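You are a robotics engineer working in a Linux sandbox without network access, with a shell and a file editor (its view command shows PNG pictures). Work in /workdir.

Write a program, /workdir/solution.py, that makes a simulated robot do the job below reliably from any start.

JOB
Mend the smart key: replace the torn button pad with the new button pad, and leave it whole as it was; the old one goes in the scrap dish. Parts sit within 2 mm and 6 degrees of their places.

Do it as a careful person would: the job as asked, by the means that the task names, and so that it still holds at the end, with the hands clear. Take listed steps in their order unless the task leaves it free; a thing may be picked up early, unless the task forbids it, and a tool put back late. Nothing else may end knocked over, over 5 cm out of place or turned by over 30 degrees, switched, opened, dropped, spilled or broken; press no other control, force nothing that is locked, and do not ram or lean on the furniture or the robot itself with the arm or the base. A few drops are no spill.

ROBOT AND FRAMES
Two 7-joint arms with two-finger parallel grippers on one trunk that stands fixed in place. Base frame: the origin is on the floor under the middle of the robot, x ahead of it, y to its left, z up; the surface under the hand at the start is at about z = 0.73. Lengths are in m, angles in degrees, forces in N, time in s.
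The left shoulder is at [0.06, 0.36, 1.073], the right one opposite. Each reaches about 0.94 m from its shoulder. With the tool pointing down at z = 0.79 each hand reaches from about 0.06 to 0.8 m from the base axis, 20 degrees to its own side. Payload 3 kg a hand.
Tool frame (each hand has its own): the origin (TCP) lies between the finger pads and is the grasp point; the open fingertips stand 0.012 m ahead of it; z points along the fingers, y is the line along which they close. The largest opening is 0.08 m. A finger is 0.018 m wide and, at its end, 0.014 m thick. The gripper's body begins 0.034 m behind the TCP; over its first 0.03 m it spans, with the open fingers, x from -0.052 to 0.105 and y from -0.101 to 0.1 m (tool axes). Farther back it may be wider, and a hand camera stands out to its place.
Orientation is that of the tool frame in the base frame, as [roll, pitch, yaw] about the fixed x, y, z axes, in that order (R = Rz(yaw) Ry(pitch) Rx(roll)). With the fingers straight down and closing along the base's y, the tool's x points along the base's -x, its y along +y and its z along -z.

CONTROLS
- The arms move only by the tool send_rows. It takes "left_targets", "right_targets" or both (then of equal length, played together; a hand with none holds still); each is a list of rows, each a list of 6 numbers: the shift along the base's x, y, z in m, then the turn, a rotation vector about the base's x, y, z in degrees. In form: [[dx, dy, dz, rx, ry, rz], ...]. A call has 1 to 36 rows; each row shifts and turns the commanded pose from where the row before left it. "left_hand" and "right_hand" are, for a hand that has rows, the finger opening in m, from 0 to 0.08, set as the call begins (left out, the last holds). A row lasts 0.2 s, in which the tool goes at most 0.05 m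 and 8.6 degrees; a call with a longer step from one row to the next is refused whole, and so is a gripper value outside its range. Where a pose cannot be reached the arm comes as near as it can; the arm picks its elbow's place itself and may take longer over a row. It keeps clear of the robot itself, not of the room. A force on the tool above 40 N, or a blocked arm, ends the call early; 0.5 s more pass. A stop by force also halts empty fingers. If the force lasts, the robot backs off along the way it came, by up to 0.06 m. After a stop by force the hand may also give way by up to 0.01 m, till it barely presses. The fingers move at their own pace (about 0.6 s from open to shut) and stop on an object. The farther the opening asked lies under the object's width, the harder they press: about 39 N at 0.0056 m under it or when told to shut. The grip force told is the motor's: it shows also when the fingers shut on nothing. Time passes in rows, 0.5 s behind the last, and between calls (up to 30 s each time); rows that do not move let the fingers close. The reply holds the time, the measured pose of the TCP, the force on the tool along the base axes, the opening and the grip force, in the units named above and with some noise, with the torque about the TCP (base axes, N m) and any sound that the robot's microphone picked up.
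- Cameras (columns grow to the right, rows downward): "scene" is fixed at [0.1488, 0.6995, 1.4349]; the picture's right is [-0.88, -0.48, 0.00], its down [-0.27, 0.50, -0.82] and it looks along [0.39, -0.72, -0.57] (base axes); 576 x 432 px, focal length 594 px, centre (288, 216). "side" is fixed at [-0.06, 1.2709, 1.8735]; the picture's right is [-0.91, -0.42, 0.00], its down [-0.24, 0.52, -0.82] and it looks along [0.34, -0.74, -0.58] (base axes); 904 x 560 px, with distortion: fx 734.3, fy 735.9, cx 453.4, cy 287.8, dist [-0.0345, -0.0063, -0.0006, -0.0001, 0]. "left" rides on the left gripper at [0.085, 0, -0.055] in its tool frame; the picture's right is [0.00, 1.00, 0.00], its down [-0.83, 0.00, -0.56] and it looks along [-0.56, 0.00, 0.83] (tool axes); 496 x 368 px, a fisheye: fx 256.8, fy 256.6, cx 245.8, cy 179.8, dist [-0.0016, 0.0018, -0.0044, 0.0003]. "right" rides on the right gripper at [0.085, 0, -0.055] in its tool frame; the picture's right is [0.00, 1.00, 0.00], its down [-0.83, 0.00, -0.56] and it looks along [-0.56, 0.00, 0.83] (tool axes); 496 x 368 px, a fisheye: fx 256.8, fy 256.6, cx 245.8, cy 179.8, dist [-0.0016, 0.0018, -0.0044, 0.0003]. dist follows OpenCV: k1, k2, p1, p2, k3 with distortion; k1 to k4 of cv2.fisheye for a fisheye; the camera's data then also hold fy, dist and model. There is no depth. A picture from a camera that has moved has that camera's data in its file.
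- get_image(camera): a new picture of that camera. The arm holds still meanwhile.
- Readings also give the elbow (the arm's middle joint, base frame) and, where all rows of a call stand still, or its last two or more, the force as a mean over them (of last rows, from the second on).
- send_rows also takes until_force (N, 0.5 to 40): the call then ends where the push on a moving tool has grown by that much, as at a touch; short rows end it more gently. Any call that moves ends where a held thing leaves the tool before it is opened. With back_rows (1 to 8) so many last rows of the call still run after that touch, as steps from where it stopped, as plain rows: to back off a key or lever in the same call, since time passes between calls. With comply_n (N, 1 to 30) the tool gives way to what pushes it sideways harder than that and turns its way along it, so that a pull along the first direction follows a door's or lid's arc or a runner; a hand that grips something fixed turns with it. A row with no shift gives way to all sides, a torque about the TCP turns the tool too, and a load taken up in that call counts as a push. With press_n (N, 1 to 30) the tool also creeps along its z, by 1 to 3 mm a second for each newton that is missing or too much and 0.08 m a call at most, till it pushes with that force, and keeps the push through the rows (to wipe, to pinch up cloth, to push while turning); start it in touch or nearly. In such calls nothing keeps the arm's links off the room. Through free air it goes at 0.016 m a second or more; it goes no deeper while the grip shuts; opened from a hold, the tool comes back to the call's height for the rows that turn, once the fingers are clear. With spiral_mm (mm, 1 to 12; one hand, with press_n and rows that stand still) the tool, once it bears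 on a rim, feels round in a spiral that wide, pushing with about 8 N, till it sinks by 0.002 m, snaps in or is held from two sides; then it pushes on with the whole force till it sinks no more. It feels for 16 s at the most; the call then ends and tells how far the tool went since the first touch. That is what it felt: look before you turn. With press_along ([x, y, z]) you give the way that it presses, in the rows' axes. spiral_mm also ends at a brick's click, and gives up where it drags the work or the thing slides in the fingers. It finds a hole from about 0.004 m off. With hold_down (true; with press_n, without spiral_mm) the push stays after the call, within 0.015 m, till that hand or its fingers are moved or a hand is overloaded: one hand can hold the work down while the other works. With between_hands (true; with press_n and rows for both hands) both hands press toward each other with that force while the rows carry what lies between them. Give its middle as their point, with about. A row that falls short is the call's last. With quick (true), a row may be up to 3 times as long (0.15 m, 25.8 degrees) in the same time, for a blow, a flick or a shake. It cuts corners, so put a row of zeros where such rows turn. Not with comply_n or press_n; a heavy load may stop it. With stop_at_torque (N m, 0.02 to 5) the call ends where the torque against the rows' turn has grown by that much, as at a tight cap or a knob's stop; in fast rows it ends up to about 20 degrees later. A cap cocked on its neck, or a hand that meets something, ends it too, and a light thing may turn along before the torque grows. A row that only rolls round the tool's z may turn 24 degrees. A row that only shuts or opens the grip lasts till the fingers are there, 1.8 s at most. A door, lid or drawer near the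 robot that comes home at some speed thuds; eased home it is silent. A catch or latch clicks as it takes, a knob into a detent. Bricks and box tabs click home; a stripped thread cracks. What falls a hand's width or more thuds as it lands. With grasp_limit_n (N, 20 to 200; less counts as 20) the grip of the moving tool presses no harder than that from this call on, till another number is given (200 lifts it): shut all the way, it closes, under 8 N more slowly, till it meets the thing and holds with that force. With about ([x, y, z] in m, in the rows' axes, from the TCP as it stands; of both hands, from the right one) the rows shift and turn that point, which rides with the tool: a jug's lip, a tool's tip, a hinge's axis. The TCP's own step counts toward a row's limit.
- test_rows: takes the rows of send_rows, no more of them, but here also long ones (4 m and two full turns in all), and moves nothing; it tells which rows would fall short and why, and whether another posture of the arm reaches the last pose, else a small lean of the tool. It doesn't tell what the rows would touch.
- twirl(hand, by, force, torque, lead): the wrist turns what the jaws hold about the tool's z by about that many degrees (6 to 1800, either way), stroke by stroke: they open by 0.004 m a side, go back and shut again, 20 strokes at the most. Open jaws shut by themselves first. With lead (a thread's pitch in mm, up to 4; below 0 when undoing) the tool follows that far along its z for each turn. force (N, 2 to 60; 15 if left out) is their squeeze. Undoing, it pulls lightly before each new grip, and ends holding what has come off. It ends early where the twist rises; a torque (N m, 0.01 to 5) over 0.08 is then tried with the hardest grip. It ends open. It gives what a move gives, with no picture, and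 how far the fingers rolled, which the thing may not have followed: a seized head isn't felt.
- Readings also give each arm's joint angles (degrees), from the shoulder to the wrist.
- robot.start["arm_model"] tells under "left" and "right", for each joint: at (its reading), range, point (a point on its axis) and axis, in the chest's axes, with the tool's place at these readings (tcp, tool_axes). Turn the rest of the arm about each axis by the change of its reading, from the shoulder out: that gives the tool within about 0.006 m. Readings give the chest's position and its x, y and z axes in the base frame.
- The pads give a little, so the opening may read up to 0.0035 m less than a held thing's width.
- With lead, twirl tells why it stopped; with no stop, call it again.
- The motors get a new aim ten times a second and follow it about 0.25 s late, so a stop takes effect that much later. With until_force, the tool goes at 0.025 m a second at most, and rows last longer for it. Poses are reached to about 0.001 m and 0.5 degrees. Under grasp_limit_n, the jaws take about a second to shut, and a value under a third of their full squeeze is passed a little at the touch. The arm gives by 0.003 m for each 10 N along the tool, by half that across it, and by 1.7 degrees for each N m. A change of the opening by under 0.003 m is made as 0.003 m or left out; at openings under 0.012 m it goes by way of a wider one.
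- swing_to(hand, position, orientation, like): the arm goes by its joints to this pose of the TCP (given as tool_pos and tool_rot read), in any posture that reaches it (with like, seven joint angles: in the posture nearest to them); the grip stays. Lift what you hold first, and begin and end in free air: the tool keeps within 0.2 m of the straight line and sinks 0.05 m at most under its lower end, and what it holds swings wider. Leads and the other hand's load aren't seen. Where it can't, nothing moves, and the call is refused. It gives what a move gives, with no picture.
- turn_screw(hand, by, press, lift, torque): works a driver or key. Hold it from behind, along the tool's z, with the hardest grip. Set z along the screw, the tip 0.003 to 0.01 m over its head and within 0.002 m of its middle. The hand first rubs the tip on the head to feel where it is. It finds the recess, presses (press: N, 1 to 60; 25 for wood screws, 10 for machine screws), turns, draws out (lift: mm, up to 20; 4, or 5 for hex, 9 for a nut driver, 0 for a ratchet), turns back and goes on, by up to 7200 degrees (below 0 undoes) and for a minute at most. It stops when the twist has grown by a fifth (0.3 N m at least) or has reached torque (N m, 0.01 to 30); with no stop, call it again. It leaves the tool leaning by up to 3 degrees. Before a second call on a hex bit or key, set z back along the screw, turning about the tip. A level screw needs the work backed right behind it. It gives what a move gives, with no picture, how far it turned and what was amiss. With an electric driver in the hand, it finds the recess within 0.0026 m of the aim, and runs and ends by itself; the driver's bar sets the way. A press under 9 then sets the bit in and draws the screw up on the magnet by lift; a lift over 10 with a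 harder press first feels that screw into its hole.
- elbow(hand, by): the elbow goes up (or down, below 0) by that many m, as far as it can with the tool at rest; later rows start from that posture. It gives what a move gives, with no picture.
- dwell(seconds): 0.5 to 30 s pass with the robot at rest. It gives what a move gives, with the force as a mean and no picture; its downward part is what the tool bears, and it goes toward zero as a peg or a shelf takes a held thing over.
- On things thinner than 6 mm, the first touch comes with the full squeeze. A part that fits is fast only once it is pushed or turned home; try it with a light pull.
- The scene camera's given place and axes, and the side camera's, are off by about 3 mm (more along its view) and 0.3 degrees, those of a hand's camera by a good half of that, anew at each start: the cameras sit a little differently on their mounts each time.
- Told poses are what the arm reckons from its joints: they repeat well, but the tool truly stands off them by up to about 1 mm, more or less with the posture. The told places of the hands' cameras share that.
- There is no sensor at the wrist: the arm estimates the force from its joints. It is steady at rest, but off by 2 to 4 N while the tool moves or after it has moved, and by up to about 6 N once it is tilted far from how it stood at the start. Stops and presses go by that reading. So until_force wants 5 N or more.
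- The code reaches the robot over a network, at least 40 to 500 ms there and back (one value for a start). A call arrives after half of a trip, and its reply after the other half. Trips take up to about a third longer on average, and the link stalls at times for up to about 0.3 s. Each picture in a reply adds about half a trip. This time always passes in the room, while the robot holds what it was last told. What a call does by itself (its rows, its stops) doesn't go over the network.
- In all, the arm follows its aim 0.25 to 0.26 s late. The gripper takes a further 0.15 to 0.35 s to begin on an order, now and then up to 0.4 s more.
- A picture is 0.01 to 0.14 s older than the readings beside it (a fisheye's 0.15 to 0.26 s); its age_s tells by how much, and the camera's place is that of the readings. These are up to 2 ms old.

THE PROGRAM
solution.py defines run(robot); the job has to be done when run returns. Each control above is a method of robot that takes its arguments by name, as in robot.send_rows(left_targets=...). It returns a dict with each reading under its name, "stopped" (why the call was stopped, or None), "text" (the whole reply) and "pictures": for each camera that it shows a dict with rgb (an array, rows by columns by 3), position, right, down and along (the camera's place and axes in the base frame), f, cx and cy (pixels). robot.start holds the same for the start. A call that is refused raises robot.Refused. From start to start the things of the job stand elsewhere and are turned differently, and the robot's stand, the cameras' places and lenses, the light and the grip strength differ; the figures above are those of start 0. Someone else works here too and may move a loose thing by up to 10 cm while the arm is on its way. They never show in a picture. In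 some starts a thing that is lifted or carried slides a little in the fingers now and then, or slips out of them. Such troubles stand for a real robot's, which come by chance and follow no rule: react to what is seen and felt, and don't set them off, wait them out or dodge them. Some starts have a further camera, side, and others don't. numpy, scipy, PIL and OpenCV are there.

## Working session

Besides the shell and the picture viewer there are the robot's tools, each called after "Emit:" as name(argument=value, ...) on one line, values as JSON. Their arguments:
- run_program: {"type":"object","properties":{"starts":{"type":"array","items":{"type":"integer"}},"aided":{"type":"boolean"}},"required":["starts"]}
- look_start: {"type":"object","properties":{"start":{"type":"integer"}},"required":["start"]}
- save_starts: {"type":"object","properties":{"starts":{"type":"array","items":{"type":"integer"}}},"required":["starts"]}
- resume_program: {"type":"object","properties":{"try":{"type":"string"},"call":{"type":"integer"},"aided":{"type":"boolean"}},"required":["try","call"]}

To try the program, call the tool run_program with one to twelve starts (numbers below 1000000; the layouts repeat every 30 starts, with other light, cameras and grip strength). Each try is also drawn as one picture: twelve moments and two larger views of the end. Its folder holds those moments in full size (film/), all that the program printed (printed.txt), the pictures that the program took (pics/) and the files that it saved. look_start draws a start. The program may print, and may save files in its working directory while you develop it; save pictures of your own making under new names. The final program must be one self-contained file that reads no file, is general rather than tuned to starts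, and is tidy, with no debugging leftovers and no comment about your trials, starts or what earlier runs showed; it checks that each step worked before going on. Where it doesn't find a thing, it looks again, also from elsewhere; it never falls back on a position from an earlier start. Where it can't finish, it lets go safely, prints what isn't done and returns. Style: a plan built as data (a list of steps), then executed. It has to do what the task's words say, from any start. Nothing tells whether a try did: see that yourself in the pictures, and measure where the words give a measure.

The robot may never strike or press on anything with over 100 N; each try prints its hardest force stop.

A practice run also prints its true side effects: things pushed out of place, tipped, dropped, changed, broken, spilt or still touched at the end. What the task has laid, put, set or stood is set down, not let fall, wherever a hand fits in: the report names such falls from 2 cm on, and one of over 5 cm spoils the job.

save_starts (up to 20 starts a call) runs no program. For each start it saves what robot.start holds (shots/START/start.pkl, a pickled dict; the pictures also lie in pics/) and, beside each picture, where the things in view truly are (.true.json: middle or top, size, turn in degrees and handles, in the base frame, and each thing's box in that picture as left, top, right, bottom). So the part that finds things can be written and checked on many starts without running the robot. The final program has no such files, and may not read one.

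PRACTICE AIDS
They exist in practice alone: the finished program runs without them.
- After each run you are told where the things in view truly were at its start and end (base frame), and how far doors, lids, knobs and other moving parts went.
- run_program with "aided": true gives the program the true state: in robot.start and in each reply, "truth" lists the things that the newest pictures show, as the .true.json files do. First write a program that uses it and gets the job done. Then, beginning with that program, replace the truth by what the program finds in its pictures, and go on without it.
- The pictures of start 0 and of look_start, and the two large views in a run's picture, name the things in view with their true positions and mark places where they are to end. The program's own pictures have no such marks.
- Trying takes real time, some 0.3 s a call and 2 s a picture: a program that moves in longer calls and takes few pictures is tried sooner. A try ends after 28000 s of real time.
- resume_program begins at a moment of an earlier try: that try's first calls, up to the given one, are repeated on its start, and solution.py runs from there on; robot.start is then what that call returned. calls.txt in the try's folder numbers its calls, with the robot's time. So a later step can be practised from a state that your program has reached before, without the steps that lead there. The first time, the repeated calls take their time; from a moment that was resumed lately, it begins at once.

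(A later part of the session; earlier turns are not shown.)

Emit:
run_program(starts=[94,95,96,97,98,99,100,101,102,103,104,105])

```text
start 94: the program ran to its end; ended at 456 s after 268 calls; force stops 0; side effects: none; picture: runs/074_start94/film.png
truly, at the start (base frame, m): new button pad middle [0.326, -0.04, 0.747], turned -112.0 degrees; smart key cover middle [0.465, -0.01, 0.763], turned -90.0 degrees; scrap top [0.577, -0.023, 0.734], turned 45.0 degrees; smart key shell middle [0.465, -0.003, 0.757], turned -90.0 degrees; scrap dish middle [0.577, -0.023, 0.74], turned 45.0 degrees; smart key leaflet middle [0.792, 0.127, 0.863], turned -91.0 degrees; pad rest middle [0.326, -0.04, 0.738], turned -112.0 degrees; open plastic bag middle [0.8, -0.195, 0.789]; polishing cloth middle [0.507, 0.353, 0.755], its own corners [[0.464, 0.328, 0.748], [0.518, 0.255, 0.733], [0.56, 0.352, 0.733], [0.444, 0.466, 0.733]], 22% lying open; small plastic bag middle [0.808, -0.302, 0.744]; small plastic bag middle [0.813, -0.385, 0.744]
truly, at the end (base frame, m): new button pad middle [0.464, -0.01, 0.755], turned -90.0 degrees; smart key cover middle [0.464, -0.01, 0.763], turned -91.0 degrees; torn button pad middle [0.577, -0.024, 0.737], turned -135.0 degrees; scrap top [0.577, -0.023, 0.734], turned 45.0 degrees; smart key shell middle [0.464, -0.004, 0.757], turned -90.0 degrees; scrap dish middle [0.577, -0.023, 0.74], turned 45.0 degrees; pad rest middle [0.326, -0.04, 0.738], turned -112.0 degrees; care kit case middle [0.45, 0.645, 0.744], turned -90.0 degrees; polishing cloth middle [0.507, 0.353, 0.755], its own corners [[0.464, 0.328, 0.748], [0.518, 0.255, 0.733], [0.56, 0.352, 0.733], [0.444, 0.466, 0.733]], 22% lying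 open; smart key leaflet middle [0.792, 0.127, 0.863], turned -91.0 degrees; open plastic bag middle [0.8, -0.195, 0.789]
The key is mended.

start 95: the program ran to its end; ended at 598 s after 385 calls; force stops 0; side effects: none; picture: runs/074_start95/film.png
truly, at the start (base frame, m): new button pad middle [0.402, 0.003, 0.747], turned -86.0 degrees; smart key cover middle [0.465, 0.04, 0.763], turned -90.0 degrees; scrap top [0.587, 0.038, 0.734], turned -175.0 degrees; polishing cloth middle [0.507, 0.403, 0.755], its own corners [[0.464, 0.378, 0.748], [0.518, 0.305, 0.733], [0.56, 0.401, 0.733], [0.444, 0.516, 0.733]], 22% lying open; open plastic bag middle [0.8, -0.145, 0.789]; smart key leaflet middle [0.809, 0.155, 0.863], turned -90.0 degrees; scrap dish middle [0.587, 0.038, 0.74], turned -175.0 degrees; smart key shell middle [0.465, 0.047, 0.757], turned -90.0 degrees; pad rest middle [0.402, 0.003, 0.738], turned -86.0 degrees; small plastic bag middle [0.808, -0.252, 0.744]
truly, at the end (base frame, m): new button pad middle [0.465, 0.039, 0.755], turned -90.0 degrees; smart key cover middle [0.465, 0.039, 0.763], turned -91.0 degrees; torn button pad middle [0.586, 0.039, 0.737], turned -175.0 degrees; scrap top [0.587, 0.039, 0.734], turned -175.0 degrees; smart key shell middle [0.465, 0.046, 0.757], turned -90.0 degrees; pad rest middle [0.402, 0.003, 0.738], turned -86.0 degrees; scrap dish middle [0.587, 0.039, 0.74], turned -175.0 degrees; polishing cloth middle [0.507, 0.403, 0.755], its own corners [[0.464, 0.378, 0.748], [0.518, 0.305, 0.733], [0.56, 0.401, 0.733], [0.444, 0.516, 0.733]], 22% lying open; care kit case middle [0.45, 0.695, 0.744], turned -90.0 degrees; smart key leaflet middle [0.809, 0.155, 0.863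], turned -90.0 degrees; open plastic bag middle [0.8, -0.145, 0.789]
put the torn pad in the scrap dish: stopped in row 4 (right hand): the held thing left the tool; the commanded pose is now the measured one
seat the new pad: stopped in row 9 (right hand): the held thing left the tool; the commanded pose is now the measured one
The key is mended.

start 96: the program ran to its end; ended at 387 s after 272 calls; force stops 0; side effects: none; picture: runs/074_start96/film.png
truly, at the start (base frame, m): new button pad middle [0.428, -0.053, 0.747], turned -81.0 degrees; smart key cover middle [0.565, -0.06, 0.763], turned -90.0 degrees; scrap top [0.66, -0.069, 0.734], turned -118.0 degrees; polishing cloth middle [0.607, 0.303, 0.755], its own corners [[0.564, 0.278, 0.748], [0.618, 0.205, 0.733], [0.66, 0.302, 0.733], [0.544, 0.416, 0.733]], 22% lying open; smart key shell middle [0.565, -0.053, 0.757], turned -90.0 degrees; scrap dish middle [0.66, -0.069, 0.74], turned -118.0 degrees; smart key leaflet middle [0.9, 0.063, 0.863], turned -93.0 degrees; pad rest middle [0.428, -0.053, 0.738], turned -81.0 degrees
truly, at the end (base frame, m): new button pad middle [0.565, -0.06, 0.755], turned -90.0 degrees; smart key cover middle [0.565, -0.06, 0.763], turned -90.0 degrees; torn button pad middle [0.661, -0.068, 0.737], turned 151.0 degrees; scrap top [0.661, -0.069, 0.734], turned -118.0 degrees; smart key shell middle [0.565, -0.054, 0.757], turned -90.0 degrees; scrap dish middle [0.661, -0.069, 0.74], turned -118.0 degrees; pad rest middle [0.429, -0.053, 0.738], turned -81.0 degrees; care kit case middle [0.55, 0.595, 0.744], turned -90.0 degrees; smart key leaflet middle [0.9, 0.063, 0.863], turned -93.0 degrees; polishing cloth middle [0.607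, 0.303, 0.755], its own corners [[0.564, 0.278, 0.748], [0.618, 0.205, 0.733], [0.66, 0.302, 0.733], [0.544, 0.416, 0.733]], 22% lying open; open plastic bag middle [0.9, -0.245, 0.789]
The key is mended.

start 97: the program ran to its end; ended at 401 s after 274 calls; force stops 0; side effects: none; picture: runs/074_start97/film.png
truly, at the start (base frame, m): new button pad middle [0.516, 0.013, 0.747], turned -80.0 degrees; smart key cover middle [0.615, 0.04, 0.763], turned -90.0 degrees; scrap top [0.74, 0.022, 0.734], turned -76.0 degrees; polishing cloth middle [0.657, 0.403, 0.755], its own corners [[0.614, 0.378, 0.748], [0.668, 0.305, 0.733], [0.71, 0.402, 0.733], [0.594, 0.516, 0.733]], 22% lying open; pad rest middle [0.516, 0.013, 0.738], turned -80.0 degrees; smart key shell middle [0.615, 0.047, 0.757], turned -90.0 degrees; scrap dish middle [0.74, 0.022, 0.74], turned -76.0 degrees; open plastic bag middle [0.95, -0.145, 0.789]
truly, at the end (base frame, m): new button pad middle [0.615, 0.04, 0.755], turned -90.0 degrees; smart key cover middle [0.615, 0.04, 0.763], turned -90.0 degrees; torn button pad middle [0.739, 0.023, 0.737], turned -166.0 degrees; scrap top [0.74, 0.023, 0.734], turned -76.0 degrees; smart key shell middle [0.615, 0.047, 0.757], turned -90.0 degrees; pad rest middle [0.516, 0.013, 0.738], turned -80.0 degrees; scrap dish middle [0.74, 0.023, 0.74], turned -76.0 degrees; care kit case middle [0.6, 0.695, 0.744], turned -90.0 degrees; smart key leaflet middle [0.958, 0.148, 0.863], turned -92.0 degrees; polishing cloth middle [0.657, 0.403, 0.755], its own corners [[0.614, 0.378, 0.748], [0.668, 0.305, 0.733], [0.71, 0.402, 0.733], [0.594, 0.516, 0.733]], 22% lying open; open plastic bag middle [0.95, -0.145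, 0.789]
The key is mended.

start 98: the program ran to its end; ended at 434 s after 293 calls; force stops 0; side effects: none; picture: runs/074_start98/film.png
truly, at the start (base frame, m): new button pad middle [0.381, 0.076, 0.747], turned -52.0 degrees; smart key cover middle [0.515, 0.09, 0.763], turned -90.0 degrees; scrap top [0.609, 0.094, 0.734], turned -72.0 degrees; polishing cloth middle [0.557, 0.453, 0.755], its own corners [[0.513, 0.428, 0.748], [0.568, 0.355, 0.733], [0.61, 0.452, 0.733], [0.494, 0.566, 0.733]], 22% lying open; smart key shell middle [0.515, 0.097, 0.757], turned -90.0 degrees; scrap dish middle [0.609, 0.094, 0.74], turned -72.0 degrees; pad rest middle [0.381, 0.076, 0.738], turned -52.0 degrees; open plastic bag middle [0.85, -0.095, 0.789]; smart key leaflet middle [0.851, 0.211, 0.863], turned -91.0 degrees
truly, at the end (base frame, m): new button pad middle [0.515, 0.09, 0.755], turned -90.0 degrees; smart key cover middle [0.515, 0.09, 0.763], turned -89.0 degrees; torn button pad middle [0.608, 0.094, 0.737], turned -162.0 degrees; scrap top [0.609, 0.094, 0.734], turned -72.0 degrees; smart key shell middle [0.515, 0.097, 0.757], turned -90.0 degrees; scrap dish middle [0.609, 0.094, 0.74], turned -72.0 degrees; pad rest middle [0.381, 0.076, 0.738], turned -52.0 degrees; polishing cloth middle [0.557, 0.453, 0.755], its own corners [[0.513, 0.428, 0.748], [0.568, 0.355, 0.733], [0.61, 0.452, 0.733], [0.494, 0.566, 0.733]], 22% lying open; smart key leaflet middle [0.851, 0.211, 0.863], turned -91.0 degrees; care kit case middle [0.5, 0.745, 0.744], turned -90.0 degrees; open plastic bag middle [0.85, -0.095, 0.789]
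put the torn pad in the scrap dish: stopped in row 5 (right hand): the held thing left the tool; the commanded pose is now the measured one
The key is mended.

start 99: the program ran to its end; ended at 492 s after 276 calls; force stops 0; side effects: none; picture: runs/074_start99/film.png
truly, at the start (base frame, m): new button pad middle [0.396, -0.091, 0.747], turned -107.0 degrees; smart key cover middle [0.515, -0.11, 0.763], turned -90.0 degrees; scrap top [0.614, -0.13, 0.734], turned -95.0 degrees; smart key shell middle [0.515, -0.103, 0.757], turned -90.0 degrees; polishing cloth middle [0.557, 0.253, 0.755], its own corners [[0.514, 0.228, 0.748], [0.568, 0.155, 0.733], [0.61, 0.252, 0.733], [0.494, 0.366, 0.733]], 22% lying open; pad rest middle [0.396, -0.091, 0.738], turned -107.0 degrees; scrap dish middle [0.614, -0.13, 0.74], turned -95.0 degrees; open plastic bag middle [0.85, -0.295, 0.789]; smart key leaflet middle [0.846, 0.028, 0.863], turned -95.0 degrees; small plastic bag middle [0.858, -0.401, 0.744]
truly, at the end (base frame, m): new button pad middle [0.516, -0.11, 0.755], turned -90.0 degrees; smart key cover middle [0.515, -0.11, 0.763], turned -90.0 degrees; torn button pad middle [0.615, -0.129, 0.737], turned 175.0 degrees; scrap top [0.614, -0.13, 0.734], turned -95.0 degrees; smart key shell middle [0.515, -0.103, 0.757], turned -90.0 degrees; scrap dish middle [0.614, -0.13, 0.74], turned -95.0 degrees; pad rest middle [0.396, -0.091, 0.738], turned -107.0 degrees; care kit case middle [0.5, 0.545, 0.744], turned -90.0 degrees; smart key leaflet middle [0.846, 0.028, 0.863], turned -95.0 degrees; polishing cloth middle [0.557, 0.253, 0.755], its own corners [[0.514, 0.228, 0.748], [0.568, 0.155, 0.733], [0.61, 0.252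, 0.733], [0.494, 0.366, 0.733]], 22% lying open; open plastic bag middle [0.85, -0.295, 0.789]
The key is mended.

start 100: the program ran to its end; ended at 448 s after 274 calls; force stops 0; side effects: none; picture: runs/074_start100/film.png
truly, at the start (base frame, m): new button pad middle [0.33, -0.104, 0.747], turned -55.0 degrees; smart key cover middle [0.465, -0.06, 0.763], turned -90.0 degrees; scrap top [0.554, -0.085, 0.734], turned -81.0 degrees; smart key leaflet middle [0.804, 0.06, 0.863], turned -88.0 degrees; polishing cloth middle [0.507, 0.303, 0.755], its own corners [[0.464, 0.278, 0.748], [0.518, 0.205, 0.733], [0.56, 0.302, 0.733], [0.444, 0.416, 0.733]], 22% lying open; smart key shell middle [0.465, -0.053, 0.757], turned -90.0 degrees; scrap dish middle [0.554, -0.085, 0.74], turned -81.0 degrees; pad rest middle [0.33, -0.104, 0.738], turned -55.0 degrees; open plastic bag middle [0.8, -0.245, 0.789]
truly, at the end (base frame, m): new button pad middle [0.465, -0.061, 0.755], turned -90.0 degrees; smart key cover middle [0.465, -0.061, 0.763], turned -90.0 degrees; torn button pad middle [0.554, -0.085, 0.737], turned -171.0 degrees; scrap top [0.554, -0.085, 0.734], turned -81.0 degrees; smart key shell middle [0.465, -0.054, 0.757], turned -90.0 degrees; scrap dish middle [0.554, -0.085, 0.74], turned -81.0 degrees; pad rest middle [0.33, -0.104, 0.738], turned -55.0 degrees; care kit case middle [0.45, 0.595, 0.744], turned -90.0 degrees; polishing cloth middle [0.507, 0.303, 0.755], its own corners [[0.464, 0.278, 0.748], [0.518, 0.205, 0.733], [0.56, 0.302, 0.733], [0.444, 0.416, 0.733]], 22% lying open; smart key leaflet middle [0.804, 0.06, 0.863], turned -88.0 degrees; open plastic bag middle [0.8, -0.245, 0.789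]
The key is mended.

start 101: the program ran to its end; ended at 431 s after 269 calls; force stops 0; side effects: none; picture: runs/074_start101/film.png
truly, at the start (base frame, m): new button pad middle [0.465, -0.032, 0.747], turned -115.0 degrees; smart key cover middle [0.565, -0.01, 0.763], turned -90.0 degrees; scrap top [0.71, -0.002, 0.734], turned -71.0 degrees; polishing cloth middle [0.607, 0.353, 0.755], its own corners [[0.564, 0.328, 0.748], [0.618, 0.255, 0.733], [0.66, 0.352, 0.733], [0.544, 0.466, 0.733]], 22% lying open; smart key shell middle [0.565, -0.003, 0.757], turned -90.0 degrees; pad rest middle [0.465, -0.032, 0.738], turned -115.0 degrees; smart key leaflet middle [0.909, 0.171, 0.863], turned -92.0 degrees; scrap dish middle [0.71, -0.002, 0.74], turned -71.0 degrees; open plastic bag middle [0.9, -0.195, 0.789]
truly, at the end (base frame, m): new button pad middle [0.565, -0.01, 0.755], turned -90.0 degrees; smart key cover middle [0.564, -0.01, 0.763], turned -90.0 degrees; torn button pad middle [0.709, -0.003, 0.737], turned -161.0 degrees; scrap top [0.711, -0.002, 0.734], turned -71.0 degrees; smart key shell middle [0.564, -0.004, 0.757], turned -90.0 degrees; pad rest middle [0.465, -0.032, 0.738], turned -115.0 degrees; scrap dish middle [0.711, -0.002, 0.74], turned -71.0 degrees; care kit case middle [0.55, 0.645, 0.744], turned -90.0 degrees; polishing cloth middle [0.607, 0.353, 0.755], its own corners [[0.564, 0.328, 0.748], [0.618, 0.255, 0.733], [0.66, 0.352, 0.733], [0.544, 0.466, 0.733]], 22% lying open; smart key leaflet middle [0.909, 0.171, 0.863], turned -92.0 degrees; open plastic bag middle [0.9, -0.195, 0.789]
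The key is mended.

start 102: the program ran to its end; ended at 443 s after 263 calls; force stops 0; side effects: none; picture: runs/074_start102/film.png
truly, at the start (base frame, m): new button pad middle [0.452, -0.019, 0.747], turned -78.0 degrees; smart key cover middle [0.515, -0.06, 0.763], turned -90.0 degrees; scrap top [0.642, -0.067, 0.734], turned -62.0 degrees; polishing cloth middle [0.557, 0.303, 0.755], its own corners [[0.514, 0.278, 0.748], [0.568, 0.205, 0.733], [0.61, 0.302, 0.733], [0.494, 0.416, 0.733]], 22% lying open; open plastic bag middle [0.85, -0.245, 0.789]; smart key leaflet middle [0.855, 0.076, 0.863], turned -91.0 degrees; smart key shell middle [0.515, -0.053, 0.757], turned -90.0 degrees; small plastic bag middle [0.858, -0.351, 0.744]; scrap dish middle [0.642, -0.067, 0.74], turned -62.0 degrees; small plastic bag middle [0.863, -0.435, 0.744]; pad rest middle [0.452, -0.019, 0.738], turned -78.0 degrees; yellow screwdriver middle [0.845, -0.557, 0.75], turned 92.0 degrees
truly, at the end (base frame, m): new button pad middle [0.515, -0.061, 0.755], turned -90.0 degrees; smart key cover middle [0.515, -0.06, 0.763], turned -89.0 degrees; torn button pad middle [0.641, -0.067, 0.737], turned -152.0 degrees; scrap top [0.642, -0.066, 0.734], turned -62.0 degrees; smart key shell middle [0.515, -0.054, 0.757], turned -90.0 degrees; pad rest middle [0.452, -0.019, 0.738], turned -78.0 degrees; scrap dish middle [0.642, -0.066, 0.74], turned -62.0 degrees; care kit case middle [0.5, 0.595, 0.744], turned -90.0 degrees; smart key leaflet middle [0.855, 0.076, 0.863], turned -91.0 degrees; polishing cloth middle [0.557, 0.303, 0.755], its own corners [[0.514, 0.278, 0.748], [0.568, 0.205, 0.733], [0.61, 0.302, 0.733], [0.494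, 0.416, 0.733]], 22% lying open; open plastic bag middle [0.85, -0.245, 0.789]
The key is mended.

start 103: the program ran to its end; ended at 423 s after 273 calls; force stops 0; side effects: none; picture: runs/074_start103/film.png
truly, at the start (base frame, m): new button pad middle [0.54, -0.095, 0.747], turned -54.0 degrees; smart key cover middle [0.615, -0.06, 0.763], turned -90.0 degrees; scrap top [0.713, -0.057, 0.734], turned -73.0 degrees; polishing cloth middle [0.657, 0.303, 0.755], its own corners [[0.614, 0.278, 0.748], [0.668, 0.205, 0.733], [0.71, 0.302, 0.733], [0.594, 0.416, 0.733]], 22% lying open; smart key shell middle [0.615, -0.053, 0.757], turned -90.0 degrees; pad rest middle [0.54, -0.095, 0.738], turned -54.0 degrees; scrap dish middle [0.713, -0.057, 0.74], turned -73.0 degrees
truly, at the end (base frame, m): new button pad middle [0.615, -0.061, 0.755], turned -91.0 degrees; smart key cover middle [0.615, -0.06, 0.763], turned -90.0 degrees; torn button pad middle [0.711, -0.058, 0.737], turned -163.0 degrees; scrap top [0.713, -0.057, 0.734], turned -73.0 degrees; smart key shell middle [0.615, -0.054, 0.757], turned -91.0 degrees; scrap dish middle [0.713, -0.057, 0.74], turned -73.0 degrees; pad rest middle [0.54, -0.095, 0.738], turned -54.0 degrees; care kit case middle [0.6, 0.595, 0.744], turned -90.0 degrees; smart key leaflet middle [0.953, 0.086, 0.863], turned -90.0 degrees; polishing cloth middle [0.657, 0.303, 0.755], its own corners [[0.614, 0.278, 0.748], [0.668, 0.205, 0.733], [0.71, 0.302, 0.733], [0.594, 0.416, 0.733]], 22% lying open; open plastic bag middle [0.95, -0.245, 0.789]
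The key is mended.

start 104: the program ran to its end; ended at 491 s after 310 calls; force stops 0; side effects: none; picture: runs/074_start104/film.png
truly, at the start (base frame, m): new button pad middle [0.362, -0.079, 0.747], turned -89.0 degrees; smart key cover middle [0.465, -0.06, 0.763], turned -90.0 degrees; scrap top [0.575, -0.086, 0.734], turned -87.0 degrees; smart key shell middle [0.465, -0.053, 0.757], turned -90.0 degrees; polishing cloth middle [0.507, 0.303, 0.755], its own corners [[0.464, 0.278, 0.748], [0.518, 0.205, 0.733], [0.56, 0.302, 0.733], [0.444, 0.416, 0.733]], 22% lying open; scrap dish middle [0.575, -0.086, 0.74], turned -87.0 degrees; open plastic bag middle [0.8, -0.245, 0.789]; smart key leaflet middle [0.808, 0.07, 0.863], turned -92.0 degrees; pad rest middle [0.362, -0.079, 0.738], turned -89.0 degrees; small plastic bag middle [0.808, -0.352, 0.744]; small plastic bag middle [0.813, -0.435, 0.744]; yellow screwdriver middle [0.795, -0.557, 0.75], turned 92.0 degrees
truly, at the end (base frame, m): new button pad middle [0.465, -0.06, 0.755], turned -90.0 degrees; smart key cover middle [0.464, -0.06, 0.763], turned -90.0 degrees; torn button pad middle [0.575, -0.088, 0.737], turned -152.0 degrees; scrap top [0.575, -0.086, 0.734], turned -87.0 degrees; smart key shell middle [0.464, -0.054, 0.757], turned -90.0 degrees; pad rest middle [0.362, -0.079, 0.738], turned -89.0 degrees; scrap dish middle [0.575, -0.086, 0.74], turned -87.0 degrees; care kit case middle [0.45, 0.595, 0.744], turned -90.0 degrees; polishing cloth middle [0.507, 0.303, 0.755], its own corners [[0.464, 0.278, 0.748], [0.518, 0.205, 0.733], [0.56, 0.302, 0.733], [0.444, 0.416, 0.733]], 22% lying open; smart key leaflet middle [0.808, 0.07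, 0.863], turned -92.0 degrees; open plastic bag middle [0.8, -0.245, 0.789]
put the torn pad in the scrap dish: stopped in row 11 (right hand): the held thing left the tool; the commanded pose is now the measured one
seat the new pad: stopped in row 4 (right hand): the held thing left the tool; the commanded pose is now the measured one
seat the cover: stopped in row 3 (right hand): the held thing left the tool; the commanded pose is now the measured one
The key is mended.

start 105: the program ran to its end; ended at 481 s after 260 calls; force stops 0; side effects: none; picture: runs/074_start105/film.png
truly, at the start (base frame, m): new button pad middle [0.414, -0.096, 0.747], turned -112.0 degrees; smart key cover middle [0.565, -0.06, 0.763], turned -90.0 degrees; scrap top [0.676, -0.125, 0.734], turned 71.0 degrees; polishing cloth middle [0.607, 0.303, 0.755], its own corners [[0.564, 0.278, 0.748], [0.618, 0.205, 0.733], [0.66, 0.302, 0.733], [0.544, 0.416, 0.733]], 22% lying open; smart key shell middle [0.565, -0.053, 0.757], turned -90.0 degrees; pad rest middle [0.414, -0.096, 0.738], turned -112.0 degrees; scrap dish middle [0.676, -0.125, 0.74], turned 71.0 degrees
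truly, at the end (base frame, m): new button pad middle [0.565, -0.06, 0.755], turned -90.0 degrees; smart key cover middle [0.565, -0.06, 0.763], turned -90.0 degrees; torn button pad middle [0.676, -0.124, 0.737], turned 161.0 degrees; scrap top [0.676, -0.125, 0.734], turned 71.0 degrees; smart key shell middle [0.565, -0.054, 0.757], turned -90.0 degrees; scrap dish middle [0.676, -0.125, 0.74], turned 71.0 degrees; pad rest middle [0.414, -0.096, 0.738], turned -112.0 degrees; care kit case middle [0.55, 0.595, 0.744], turned -90.0 degrees; smart key leaflet middle [0.899, 0.048, 0.863], turned -90.0 degrees; polishing cloth middle [0.607, 0.303, 0.755], its own corners [[0.564, 0.278, 0.748], [0.618, 0.205, 0.733], [0.66, 0.302, 0.733], [0.544, 0.416, 0.733]], 22% lying open; open plastic bag middle [0.9, -0.245, 0.789]
The key is mended.
```

```bash
cd /workdir && cmp solution.py final_v8.py && echo "solution.py == final_v8.py" && ls runs | tail -13 && ls runs/074_start104 runs/074_start104/film
```

```text
solution.py == final_v8.py
073_start90
074_start100
074_start101
074_start102
074_start103
074_start104
074_start105
074_start94
074_start95
074_start96
074_start97
074_start98
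074_start99
runs/074_start104:
calls.txt
film
film.png
pics
printed.txt
solution.py

runs/074_start104/film:
00_0s.png
01_26s.png
02_50s.png
03_73s.png
04_96s.png
05_122s.png
06_160s.png
07_203s.png
08_254s.png
09_317s.png
10_395s.png
11_491s.png
```

View /workdir/runs/074_start104/film.png

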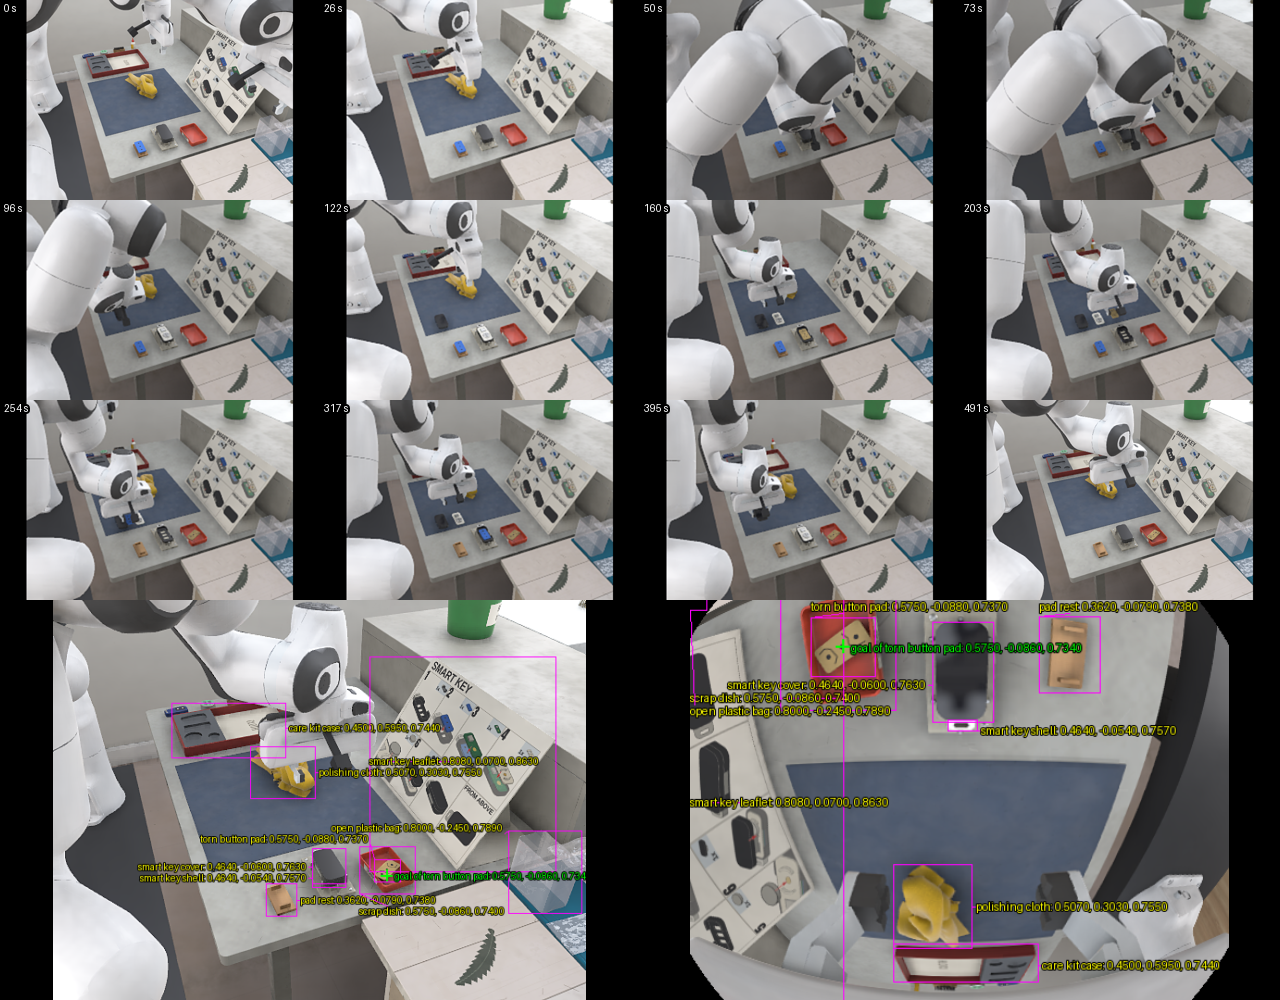

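Emit:
run_program(starts=[106,107,108,109,110,111,112,113,114])

```text
start 106: the program ran to its end; ended at 484 s after 289 calls; force stops 0; side effects: none; picture: runs/075_start106/film.png
truly, at the start (base frame, m): new button pad middle [0.453, 0.066, 0.747], turned -110.0 degrees; smart key cover middle [0.565, 0.04, 0.763], turned -90.0 degrees; scrap top [0.725, 0.05, 0.734], turned -78.0 degrees; open plastic bag middle [0.9, -0.145, 0.789]; polishing cloth middle [0.607, 0.403, 0.755], its own corners [[0.564, 0.378, 0.748], [0.618, 0.305, 0.733], [0.66, 0.401, 0.733], [0.544, 0.516, 0.733]], 22% lying open; smart key shell middle [0.565, 0.047, 0.757], turned -90.0 degrees; scrap dish middle [0.725, 0.05, 0.74], turned -78.0 degrees; small plastic bag middle [0.908, -0.252, 0.744]; small plastic bag middle [0.913, -0.335, 0.744]; smart key leaflet middle [0.892, 0.155, 0.863], turned -90.0 degrees; pad rest middle [0.453, 0.066, 0.738], turned -110.0 degrees
truly, at the end (base frame, m): new button pad middle [0.565, 0.039, 0.755], turned -90.0 degrees; smart key cover middle [0.564, 0.039, 0.763], turned -90.0 degrees; torn button pad middle [0.725, 0.049, 0.737], turned -168.0 degrees; scrap top [0.725, 0.05, 0.734], turned -78.0 degrees; smart key shell middle [0.564, 0.046, 0.757], turned -90.0 degrees; pad rest middle [0.453, 0.066, 0.738], turned -110.0 degrees; scrap dish middle [0.725, 0.05, 0.74], turned -78.0 degrees; care kit case middle [0.55, 0.695, 0.744], turned -90.0 degrees; smart key leaflet middle [0.892, 0.155, 0.863], turned -90.0 degrees; polishing cloth middle [0.607, 0.403, 0.755], its own corners [[0.564, 0.378, 0.748], [0.618, 0.305, 0.733], [0.66, 0.401, 0.733], [0.544, 0.516, 0.733]], 22% lying open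; open plastic bag middle [0.9, -0.145, 0.789]
lay the cover on the mat: stopped in row 11 (right hand): the held thing left the tool; the commanded pose is now the measured one
The key is mended.

start 107: the program ran to its end; ended at 415 s after 269 calls; force stops 0; side effects: none; picture: runs/075_start107/film.png
truly, at the start (base frame, m): new button pad middle [0.313, -0.009, 0.747], turned -57.0 degrees; smart key cover middle [0.465, -0.01, 0.763], turned -90.0 degrees; scrap top [0.6, 0.017, 0.734], turned 144.0 degrees; open plastic bag middle [0.8, -0.195, 0.789]; polishing cloth middle [0.507, 0.353, 0.755], its own corners [[0.464, 0.328, 0.748], [0.518, 0.255, 0.733], [0.56, 0.351, 0.733], [0.444, 0.466, 0.733]], 22% lying open; small plastic bag middle [0.808, -0.302, 0.744]; small plastic bag middle [0.813, -0.385, 0.744]; smart key leaflet middle [0.803, 0.097, 0.863], turned -89.0 degrees; scrap dish middle [0.6, 0.017, 0.74], turned 144.0 degrees; yellow screwdriver middle [0.795, -0.508, 0.75], turned 92.0 degrees; smart key shell middle [0.465, -0.003, 0.757], turned -90.0 degrees; blue screwdriver middle [0.836, -0.505, 0.749], turned 98.0 degrees; work board middle [0.938, -0.372, 0.736], turned 89.0 degrees
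truly, at the end (base frame, m): new button pad middle [0.465, -0.01, 0.755], turned -90.0 degrees; smart key cover middle [0.465, -0.01, 0.763], turned -89.0 degrees; torn button pad middle [0.601, 0.017, 0.737], turned 144.0 degrees; scrap top [0.6, 0.017, 0.734], turned 144.0 degrees; smart key shell middle [0.465, -0.003, 0.757], turned -90.0 degrees; scrap dish middle [0.6, 0.017, 0.74], turned 144.0 degrees; pad rest middle [0.313, -0.009, 0.738], turned -57.0 degrees; care kit case middle [0.45, 0.645, 0.744], turned -90.0 degrees; polishing cloth middle [0.507, 0.353, 0.755], its own corners [[0.464, 0.328, 0.748], [0.518, 0.255, 0.733], [0.56, 0.351, 0.733], [0.444, 0.466, 0.733]], 22% lying open; smart key leaflet middle [0.803, 0.097, 0.863], turned -89.0 degrees; open plastic bag middle [0.8, -0.195, 0.789]
The key is mended.

start 108: the program ran to its end; ended at 448 s after 268 calls; force stops 0; side effects: none; picture: runs/075_start108/film.png
truly, at the start (base frame, m): new button pad middle [0.47, -0.031, 0.747], turned -77.0 degrees; smart key cover middle [0.565, -0.06, 0.763], turned -90.0 degrees; scrap top [0.707, -0.069, 0.734], turned -126.0 degrees; smart key shell middle [0.565, -0.053, 0.757], turned -90.0 degrees; pad rest middle [0.47, -0.031, 0.738], turned -77.0 degrees; polishing cloth middle [0.607, 0.303, 0.755], its own corners [[0.564, 0.278, 0.748], [0.618, 0.205, 0.733], [0.66, 0.302, 0.733], [0.544, 0.416, 0.733]], 22% lying open; scrap dish middle [0.707, -0.069, 0.74], turned -126.0 degrees; open plastic bag middle [0.9, -0.245, 0.789]; small plastic bag middle [0.908, -0.351, 0.744]
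truly, at the end (base frame, m): new button pad middle [0.564, -0.06, 0.755], turned -89.0 degrees; smart key cover middle [0.565, -0.06, 0.763], turned -89.0 degrees; torn button pad middle [0.708, -0.069, 0.737], turned 143.0 degrees; scrap top [0.708, -0.069, 0.734], turned -127.0 degrees; smart key shell middle [0.565, -0.053, 0.757], turned -89.0 degrees; pad rest middle [0.47, -0.031, 0.738], turned -77.0 degrees; scrap dish middle [0.708, -0.069, 0.74], turned -127.0 degrees; care kit case middle [0.55, 0.595, 0.744], turned -90.0 degrees; polishing cloth middle [0.607, 0.303, 0.755], its own corners [[0.564, 0.278, 0.748], [0.618, 0.205, 0.733], [0.66, 0.302, 0.733], [0.544, 0.416, 0.733]], 22% lying open; smart key leaflet middle [0.898, 0.131, 0.863], turned -92.0 degrees; open plastic bag middle [0.9, -0.245, 0.789]
The key is mended.

start 109: the program ran to its end; ended at 418 s after 255 calls; force stops 0; side effects: none; picture: runs/075_start109/film.png
truly, at the start (base frame, m): new button pad middle [0.503, 0.011, 0.747], turned -102.0 degrees; smart key cover middle [0.615, -0.01, 0.763], turned -90.0 degrees; scrap top [0.714, -0.034, 0.734], turned 148.0 degrees; polishing cloth middle [0.657, 0.353, 0.755], its own corners [[0.614, 0.328, 0.748], [0.668, 0.255, 0.733], [0.71, 0.352, 0.733], [0.594, 0.466, 0.733]], 22% lying open; smart key shell middle [0.615, -0.003, 0.757], turned -90.0 degrees; scrap dish middle [0.714, -0.034, 0.74], turned 148.0 degrees; pad rest middle [0.503, 0.011, 0.738], turned -102.0 degrees; open plastic bag middle [0.95, -0.195, 0.789]; care kit case middle [0.6, 0.645, 0.744], turned -90.0 degrees; smart key leaflet middle [0.959, 0.105, 0.863], turned -90.0 degrees
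truly, at the end (base frame, m): new button pad middle [0.615, -0.01, 0.755], turned -89.0 degrees; smart key cover middle [0.615, -0.01, 0.763], turned -90.0 degrees; torn button pad middle [0.714, -0.033, 0.737], turned 148.0 degrees; scrap top [0.715, -0.034, 0.734], turned 148.0 degrees; smart key shell middle [0.615, -0.004, 0.757], turned -90.0 degrees; pad rest middle [0.503, 0.011, 0.738], turned -102.0 degrees; scrap dish middle [0.715, -0.034, 0.74], turned 148.0 degrees; care kit case middle [0.6, 0.645, 0.744], turned -90.0 degrees; smart key leaflet middle [0.959, 0.105, 0.863], turned -90.0 degrees; polishing cloth middle [0.657, 0.353, 0.755], its own corners [[0.614, 0.328, 0.748], [0.668, 0.255, 0.733], [0.71, 0.352, 0.733], [0.594, 0.466, 0.733]], 22% lying open; open plastic bag middle [0.95, -0.195, 0.789]
The key is mended.

start 110: the program ran to its end; ended at 402 s after 265 calls; force stops 0; side effects: none; picture: runs/075_start110/film.png
truly, at the start (base frame, m): new button pad middle [0.371, 0.05, 0.747], turned -58.0 degrees; smart key cover middle [0.515, 0.04, 0.763], turned -90.0 degrees; scrap top [0.603, 0.055, 0.734], turned -94.0 degrees; polishing cloth middle [0.557, 0.403, 0.755], its own corners [[0.514, 0.378, 0.748], [0.568, 0.305, 0.733], [0.61, 0.402, 0.733], [0.494, 0.516, 0.733]], 22% lying open; smart key shell middle [0.515, 0.047, 0.757], turned -90.0 degrees; smart key leaflet middle [0.849, 0.187, 0.863], turned -94.0 degrees; scrap dish middle [0.603, 0.055, 0.74], turned -94.0 degrees; open plastic bag middle [0.85, -0.145, 0.789]
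truly, at the end (base frame, m): new button pad middle [0.515, 0.04, 0.755], turned -90.0 degrees; smart key cover middle [0.515, 0.04, 0.763], turned -90.0 degrees; torn button pad middle [0.603, 0.056, 0.737], turned 176.0 degrees; scrap top [0.604, 0.056, 0.734], turned -95.0 degrees; smart key shell middle [0.515, 0.046, 0.757], turned -90.0 degrees; scrap dish middle [0.604, 0.056, 0.74], turned -95.0 degrees; pad rest middle [0.371, 0.05, 0.738], turned -58.0 degrees; polishing cloth middle [0.557, 0.403, 0.755], its own corners [[0.514, 0.378, 0.748], [0.568, 0.305, 0.733], [0.61, 0.402, 0.733], [0.494, 0.516, 0.733]], 22% lying open; care kit case middle [0.5, 0.695, 0.744], turned -90.0 degrees; smart key leaflet middle [0.849, 0.187, 0.863], turned -94.0 degrees; open plastic bag middle [0.85, -0.145, 0.789]
The key is mended.

start 111: the program ran to its end; ended at 484 s after 269 calls; force stops 0; side effects: none; picture: runs/075_start111/film.png
truly, at the start (base frame, m): new button pad middle [0.402, 0.036, 0.747], turned -88.0 degrees; smart key cover middle [0.515, -0.01, 0.763], turned -90.0 degrees; scrap top [0.602, 0.014, 0.734], turned 107.0 degrees; open plastic bag middle [0.85, -0.195, 0.789]; smart key shell middle [0.515, -0.003, 0.757], turned -90.0 degrees; scrap dish middle [0.602, 0.014, 0.74], turned 107.0 degrees; pad rest middle [0.402, 0.036, 0.738], turned -88.0 degrees; polishing cloth middle [0.557, 0.353, 0.755], its own corners [[0.514, 0.328, 0.748], [0.568, 0.255, 0.733], [0.61, 0.351, 0.733], [0.494, 0.466, 0.733]], 22% lying open; small plastic bag middle [0.858, -0.302, 0.744]; small plastic bag middle [0.863, -0.385, 0.744]; smart key leaflet middle [0.858, 0.184, 0.863], turned -88.0 degrees
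truly, at the end (base frame, m): new button pad middle [0.515, -0.011, 0.755], turned -89.0 degrees; smart key cover middle [0.515, -0.011, 0.763], turned -89.0 degrees; torn button pad middle [0.602, 0.015, 0.737], turned -163.0 degrees; scrap top [0.602, 0.014, 0.734], turned 107.0 degrees; smart key shell middle [0.515, -0.004, 0.757], turned -89.0 degrees; scrap dish middle [0.602, 0.014, 0.74], turned 107.0 degrees; pad rest middle [0.402, 0.036, 0.738], turned -88.0 degrees; care kit case middle [0.5, 0.645, 0.744], turned -90.0 degrees; polishing cloth middle [0.557, 0.353, 0.755], its own corners [[0.514, 0.328, 0.748], [0.568, 0.255, 0.733], [0.61, 0.351, 0.733], [0.494, 0.466, 0.733]], 22% lying open; smart key leaflet middle [0.858, 0.184, 0.863], turned -88.0 degrees; open plastic bag middle [0.85, -0.195, 0.789]
The key is mended.

start 112: the program ran to its end; ended at 396 s after 265 calls; force stops 0; side effects: none; picture: runs/075_start112/film.png
truly, at the start (base frame, m): new button pad middle [0.323, -0.102, 0.747], turned -114.0 degrees; smart key cover middle [0.465, -0.06, 0.763], turned -90.0 degrees; scrap top [0.597, -0.081, 0.734], turned -109.0 degrees; polishing cloth middle [0.507, 0.303, 0.755], its own corners [[0.464, 0.278, 0.748], [0.518, 0.205, 0.733], [0.56, 0.302, 0.733], [0.444, 0.416, 0.733]], 22% lying open; smart key leaflet middle [0.793, 0.077, 0.863], turned -90.0 degrees; smart key shell middle [0.465, -0.053, 0.757], turned -90.0 degrees; scrap dish middle [0.597, -0.081, 0.74], turned -109.0 degrees; pad rest middle [0.323, -0.102, 0.738], turned -114.0 degrees; open plastic bag middle [0.8, -0.245, 0.789]; small plastic bag middle [0.808, -0.352, 0.744]
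truly, at the end (base frame, m): new button pad middle [0.466, -0.06, 0.755], turned -90.0 degrees; smart key cover middle [0.466, -0.06, 0.763], turned -90.0 degrees; torn button pad middle [0.597, -0.082, 0.737], turned 161.0 degrees; scrap top [0.597, -0.081, 0.734], turned -109.0 degrees; smart key shell middle [0.466, -0.054, 0.757], turned -90.0 degrees; scrap dish middle [0.597, -0.081, 0.74], turned -109.0 degrees; pad rest middle [0.323, -0.102, 0.738], turned -114.0 degrees; care kit case middle [0.45, 0.595, 0.744], turned -90.0 degrees; smart key leaflet middle [0.793, 0.077, 0.863], turned -90.0 degrees; polishing cloth middle [0.507, 0.303, 0.755], its own corners [[0.464, 0.278, 0.748], [0.518, 0.205, 0.733], [0.56, 0.302, 0.733], [0.444, 0.416, 0.733]], 22% lying open; open plastic bag middle [0.8, -0.245, 0.789]
The key is mended.

start 113: the program ran to its end; ended at 600 s after 335 calls; force stops 0; side effects: none; picture: runs/075_start113/film.png
truly, at the start (base frame, m): new button pad middle [0.433, -0.01, 0.747], turned -61.0 degrees; smart key cover middle [0.515, -0.01, 0.763], turned -90.0 degrees; scrap top [0.654, -0.003, 0.734], turned -105.0 degrees; polishing cloth middle [0.557, 0.353, 0.755], its own corners [[0.514, 0.328, 0.748], [0.568, 0.255, 0.733], [0.61, 0.351, 0.733], [0.494, 0.466, 0.733]], 22% lying open; open plastic bag middle [0.85, -0.195, 0.789]; smart key leaflet middle [0.861, 0.123, 0.863], turned -89.0 degrees; small plastic bag middle [0.858, -0.302, 0.744]; small plastic bag middle [0.863, -0.385, 0.744]; smart key shell middle [0.515, -0.003, 0.757], turned -90.0 degrees; scrap dish middle [0.654, -0.003, 0.74], turned -105.0 degrees; yellow screwdriver middle [0.845, -0.508, 0.75],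 turned 92.0 degrees; blue screwdriver middle [0.886, -0.505, 0.749], turned 98.0 degrees
truly, at the end (base frame, m): new button pad middle [0.516, -0.01, 0.755], turned -89.0 degrees; smart key cover middle [0.516, -0.011, 0.763], turned -90.0 degrees; torn button pad middle [0.654, -0.003, 0.737], turned 165.0 degrees; scrap top [0.655, -0.003, 0.734], turned -105.0 degrees; smart key shell middle [0.516, -0.004, 0.757], turned -90.0 degrees; pad rest middle [0.433, -0.01, 0.738], turned -61.0 degrees; scrap dish middle [0.655, -0.003, 0.74], turned -105.0 degrees; care kit case middle [0.5, 0.645, 0.744], turned -90.0 degrees; polishing cloth middle [0.557, 0.353, 0.755], its own corners [[0.514, 0.328, 0.748], [0.568, 0.255, 0.733], [0.61, 0.351, 0.733], [0.494, 0.466, 0.733]], 22% lying open; smart key leaflet middle [0.861, 0.123, 0.863], turned -89.0 degrees; open plastic bag middle [0.85, -0.195, 0.789]
put the torn pad in the scrap dish: stopped in row 4 (right hand): the held thing left the tool; the commanded pose is now the measured one
seat the cover: stopped in row 7 (right hand): the held thing left the tool; the commanded pose is now the measured one
The key is mended.

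start 114: the program ran to its end; ended at 487 s after 264 calls; force stops 0; side effects: none; picture: runs/075_start114/film.png
truly, at the start (base frame, m): new button pad middle [0.503, -0.146, 0.747], turned -88.0 degrees; smart key cover middle [0.565, -0.11, 0.763], turned -90.0 degrees; scrap top [0.66, -0.11, 0.734], turned -115.0 degrees; polishing cloth middle [0.607, 0.253, 0.755], its own corners [[0.564, 0.228, 0.748], [0.618, 0.155, 0.733], [0.66, 0.251, 0.733], [0.544, 0.366, 0.733]], 22% lying open; smart key leaflet middle [0.91, 0.039, 0.863], turned -89.0 degrees; smart key shell middle [0.565, -0.103, 0.757], turned -90.0 degrees; scrap dish middle [0.66, -0.11, 0.74], turned -115.0 degrees; pad rest middle [0.503, -0.146, 0.738], turned -88.0 degrees
truly, at the end (base frame, m): new button pad middle [0.565, -0.111, 0.755], turned -90.0 degrees; smart key cover middle [0.565, -0.111, 0.763], turned -91.0 degrees; torn button pad middle [0.66, -0.109, 0.737], turned 155.0 degrees; scrap top [0.66, -0.11, 0.734], turned -115.0 degrees; smart key shell middle [0.565, -0.104, 0.757], turned -90.0 degrees; scrap dish middle [0.66, -0.11, 0.74], turned -115.0 degrees; pad rest middle [0.503, -0.146, 0.738], turned -88.0 degrees; care kit case middle [0.55, 0.545, 0.744], turned -90.0 degrees; polishing cloth middle [0.607, 0.253, 0.755], its own corners [[0.564, 0.228, 0.748], [0.618, 0.155, 0.733], [0.66, 0.251, 0.733], [0.544, 0.366, 0.733]], 22% lying open; smart key leaflet middle [0.91, 0.039, 0.863], turned -89.0 degrees; open plastic bag middle [0.9, -0.295, 0.789]
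The key is mended.
```

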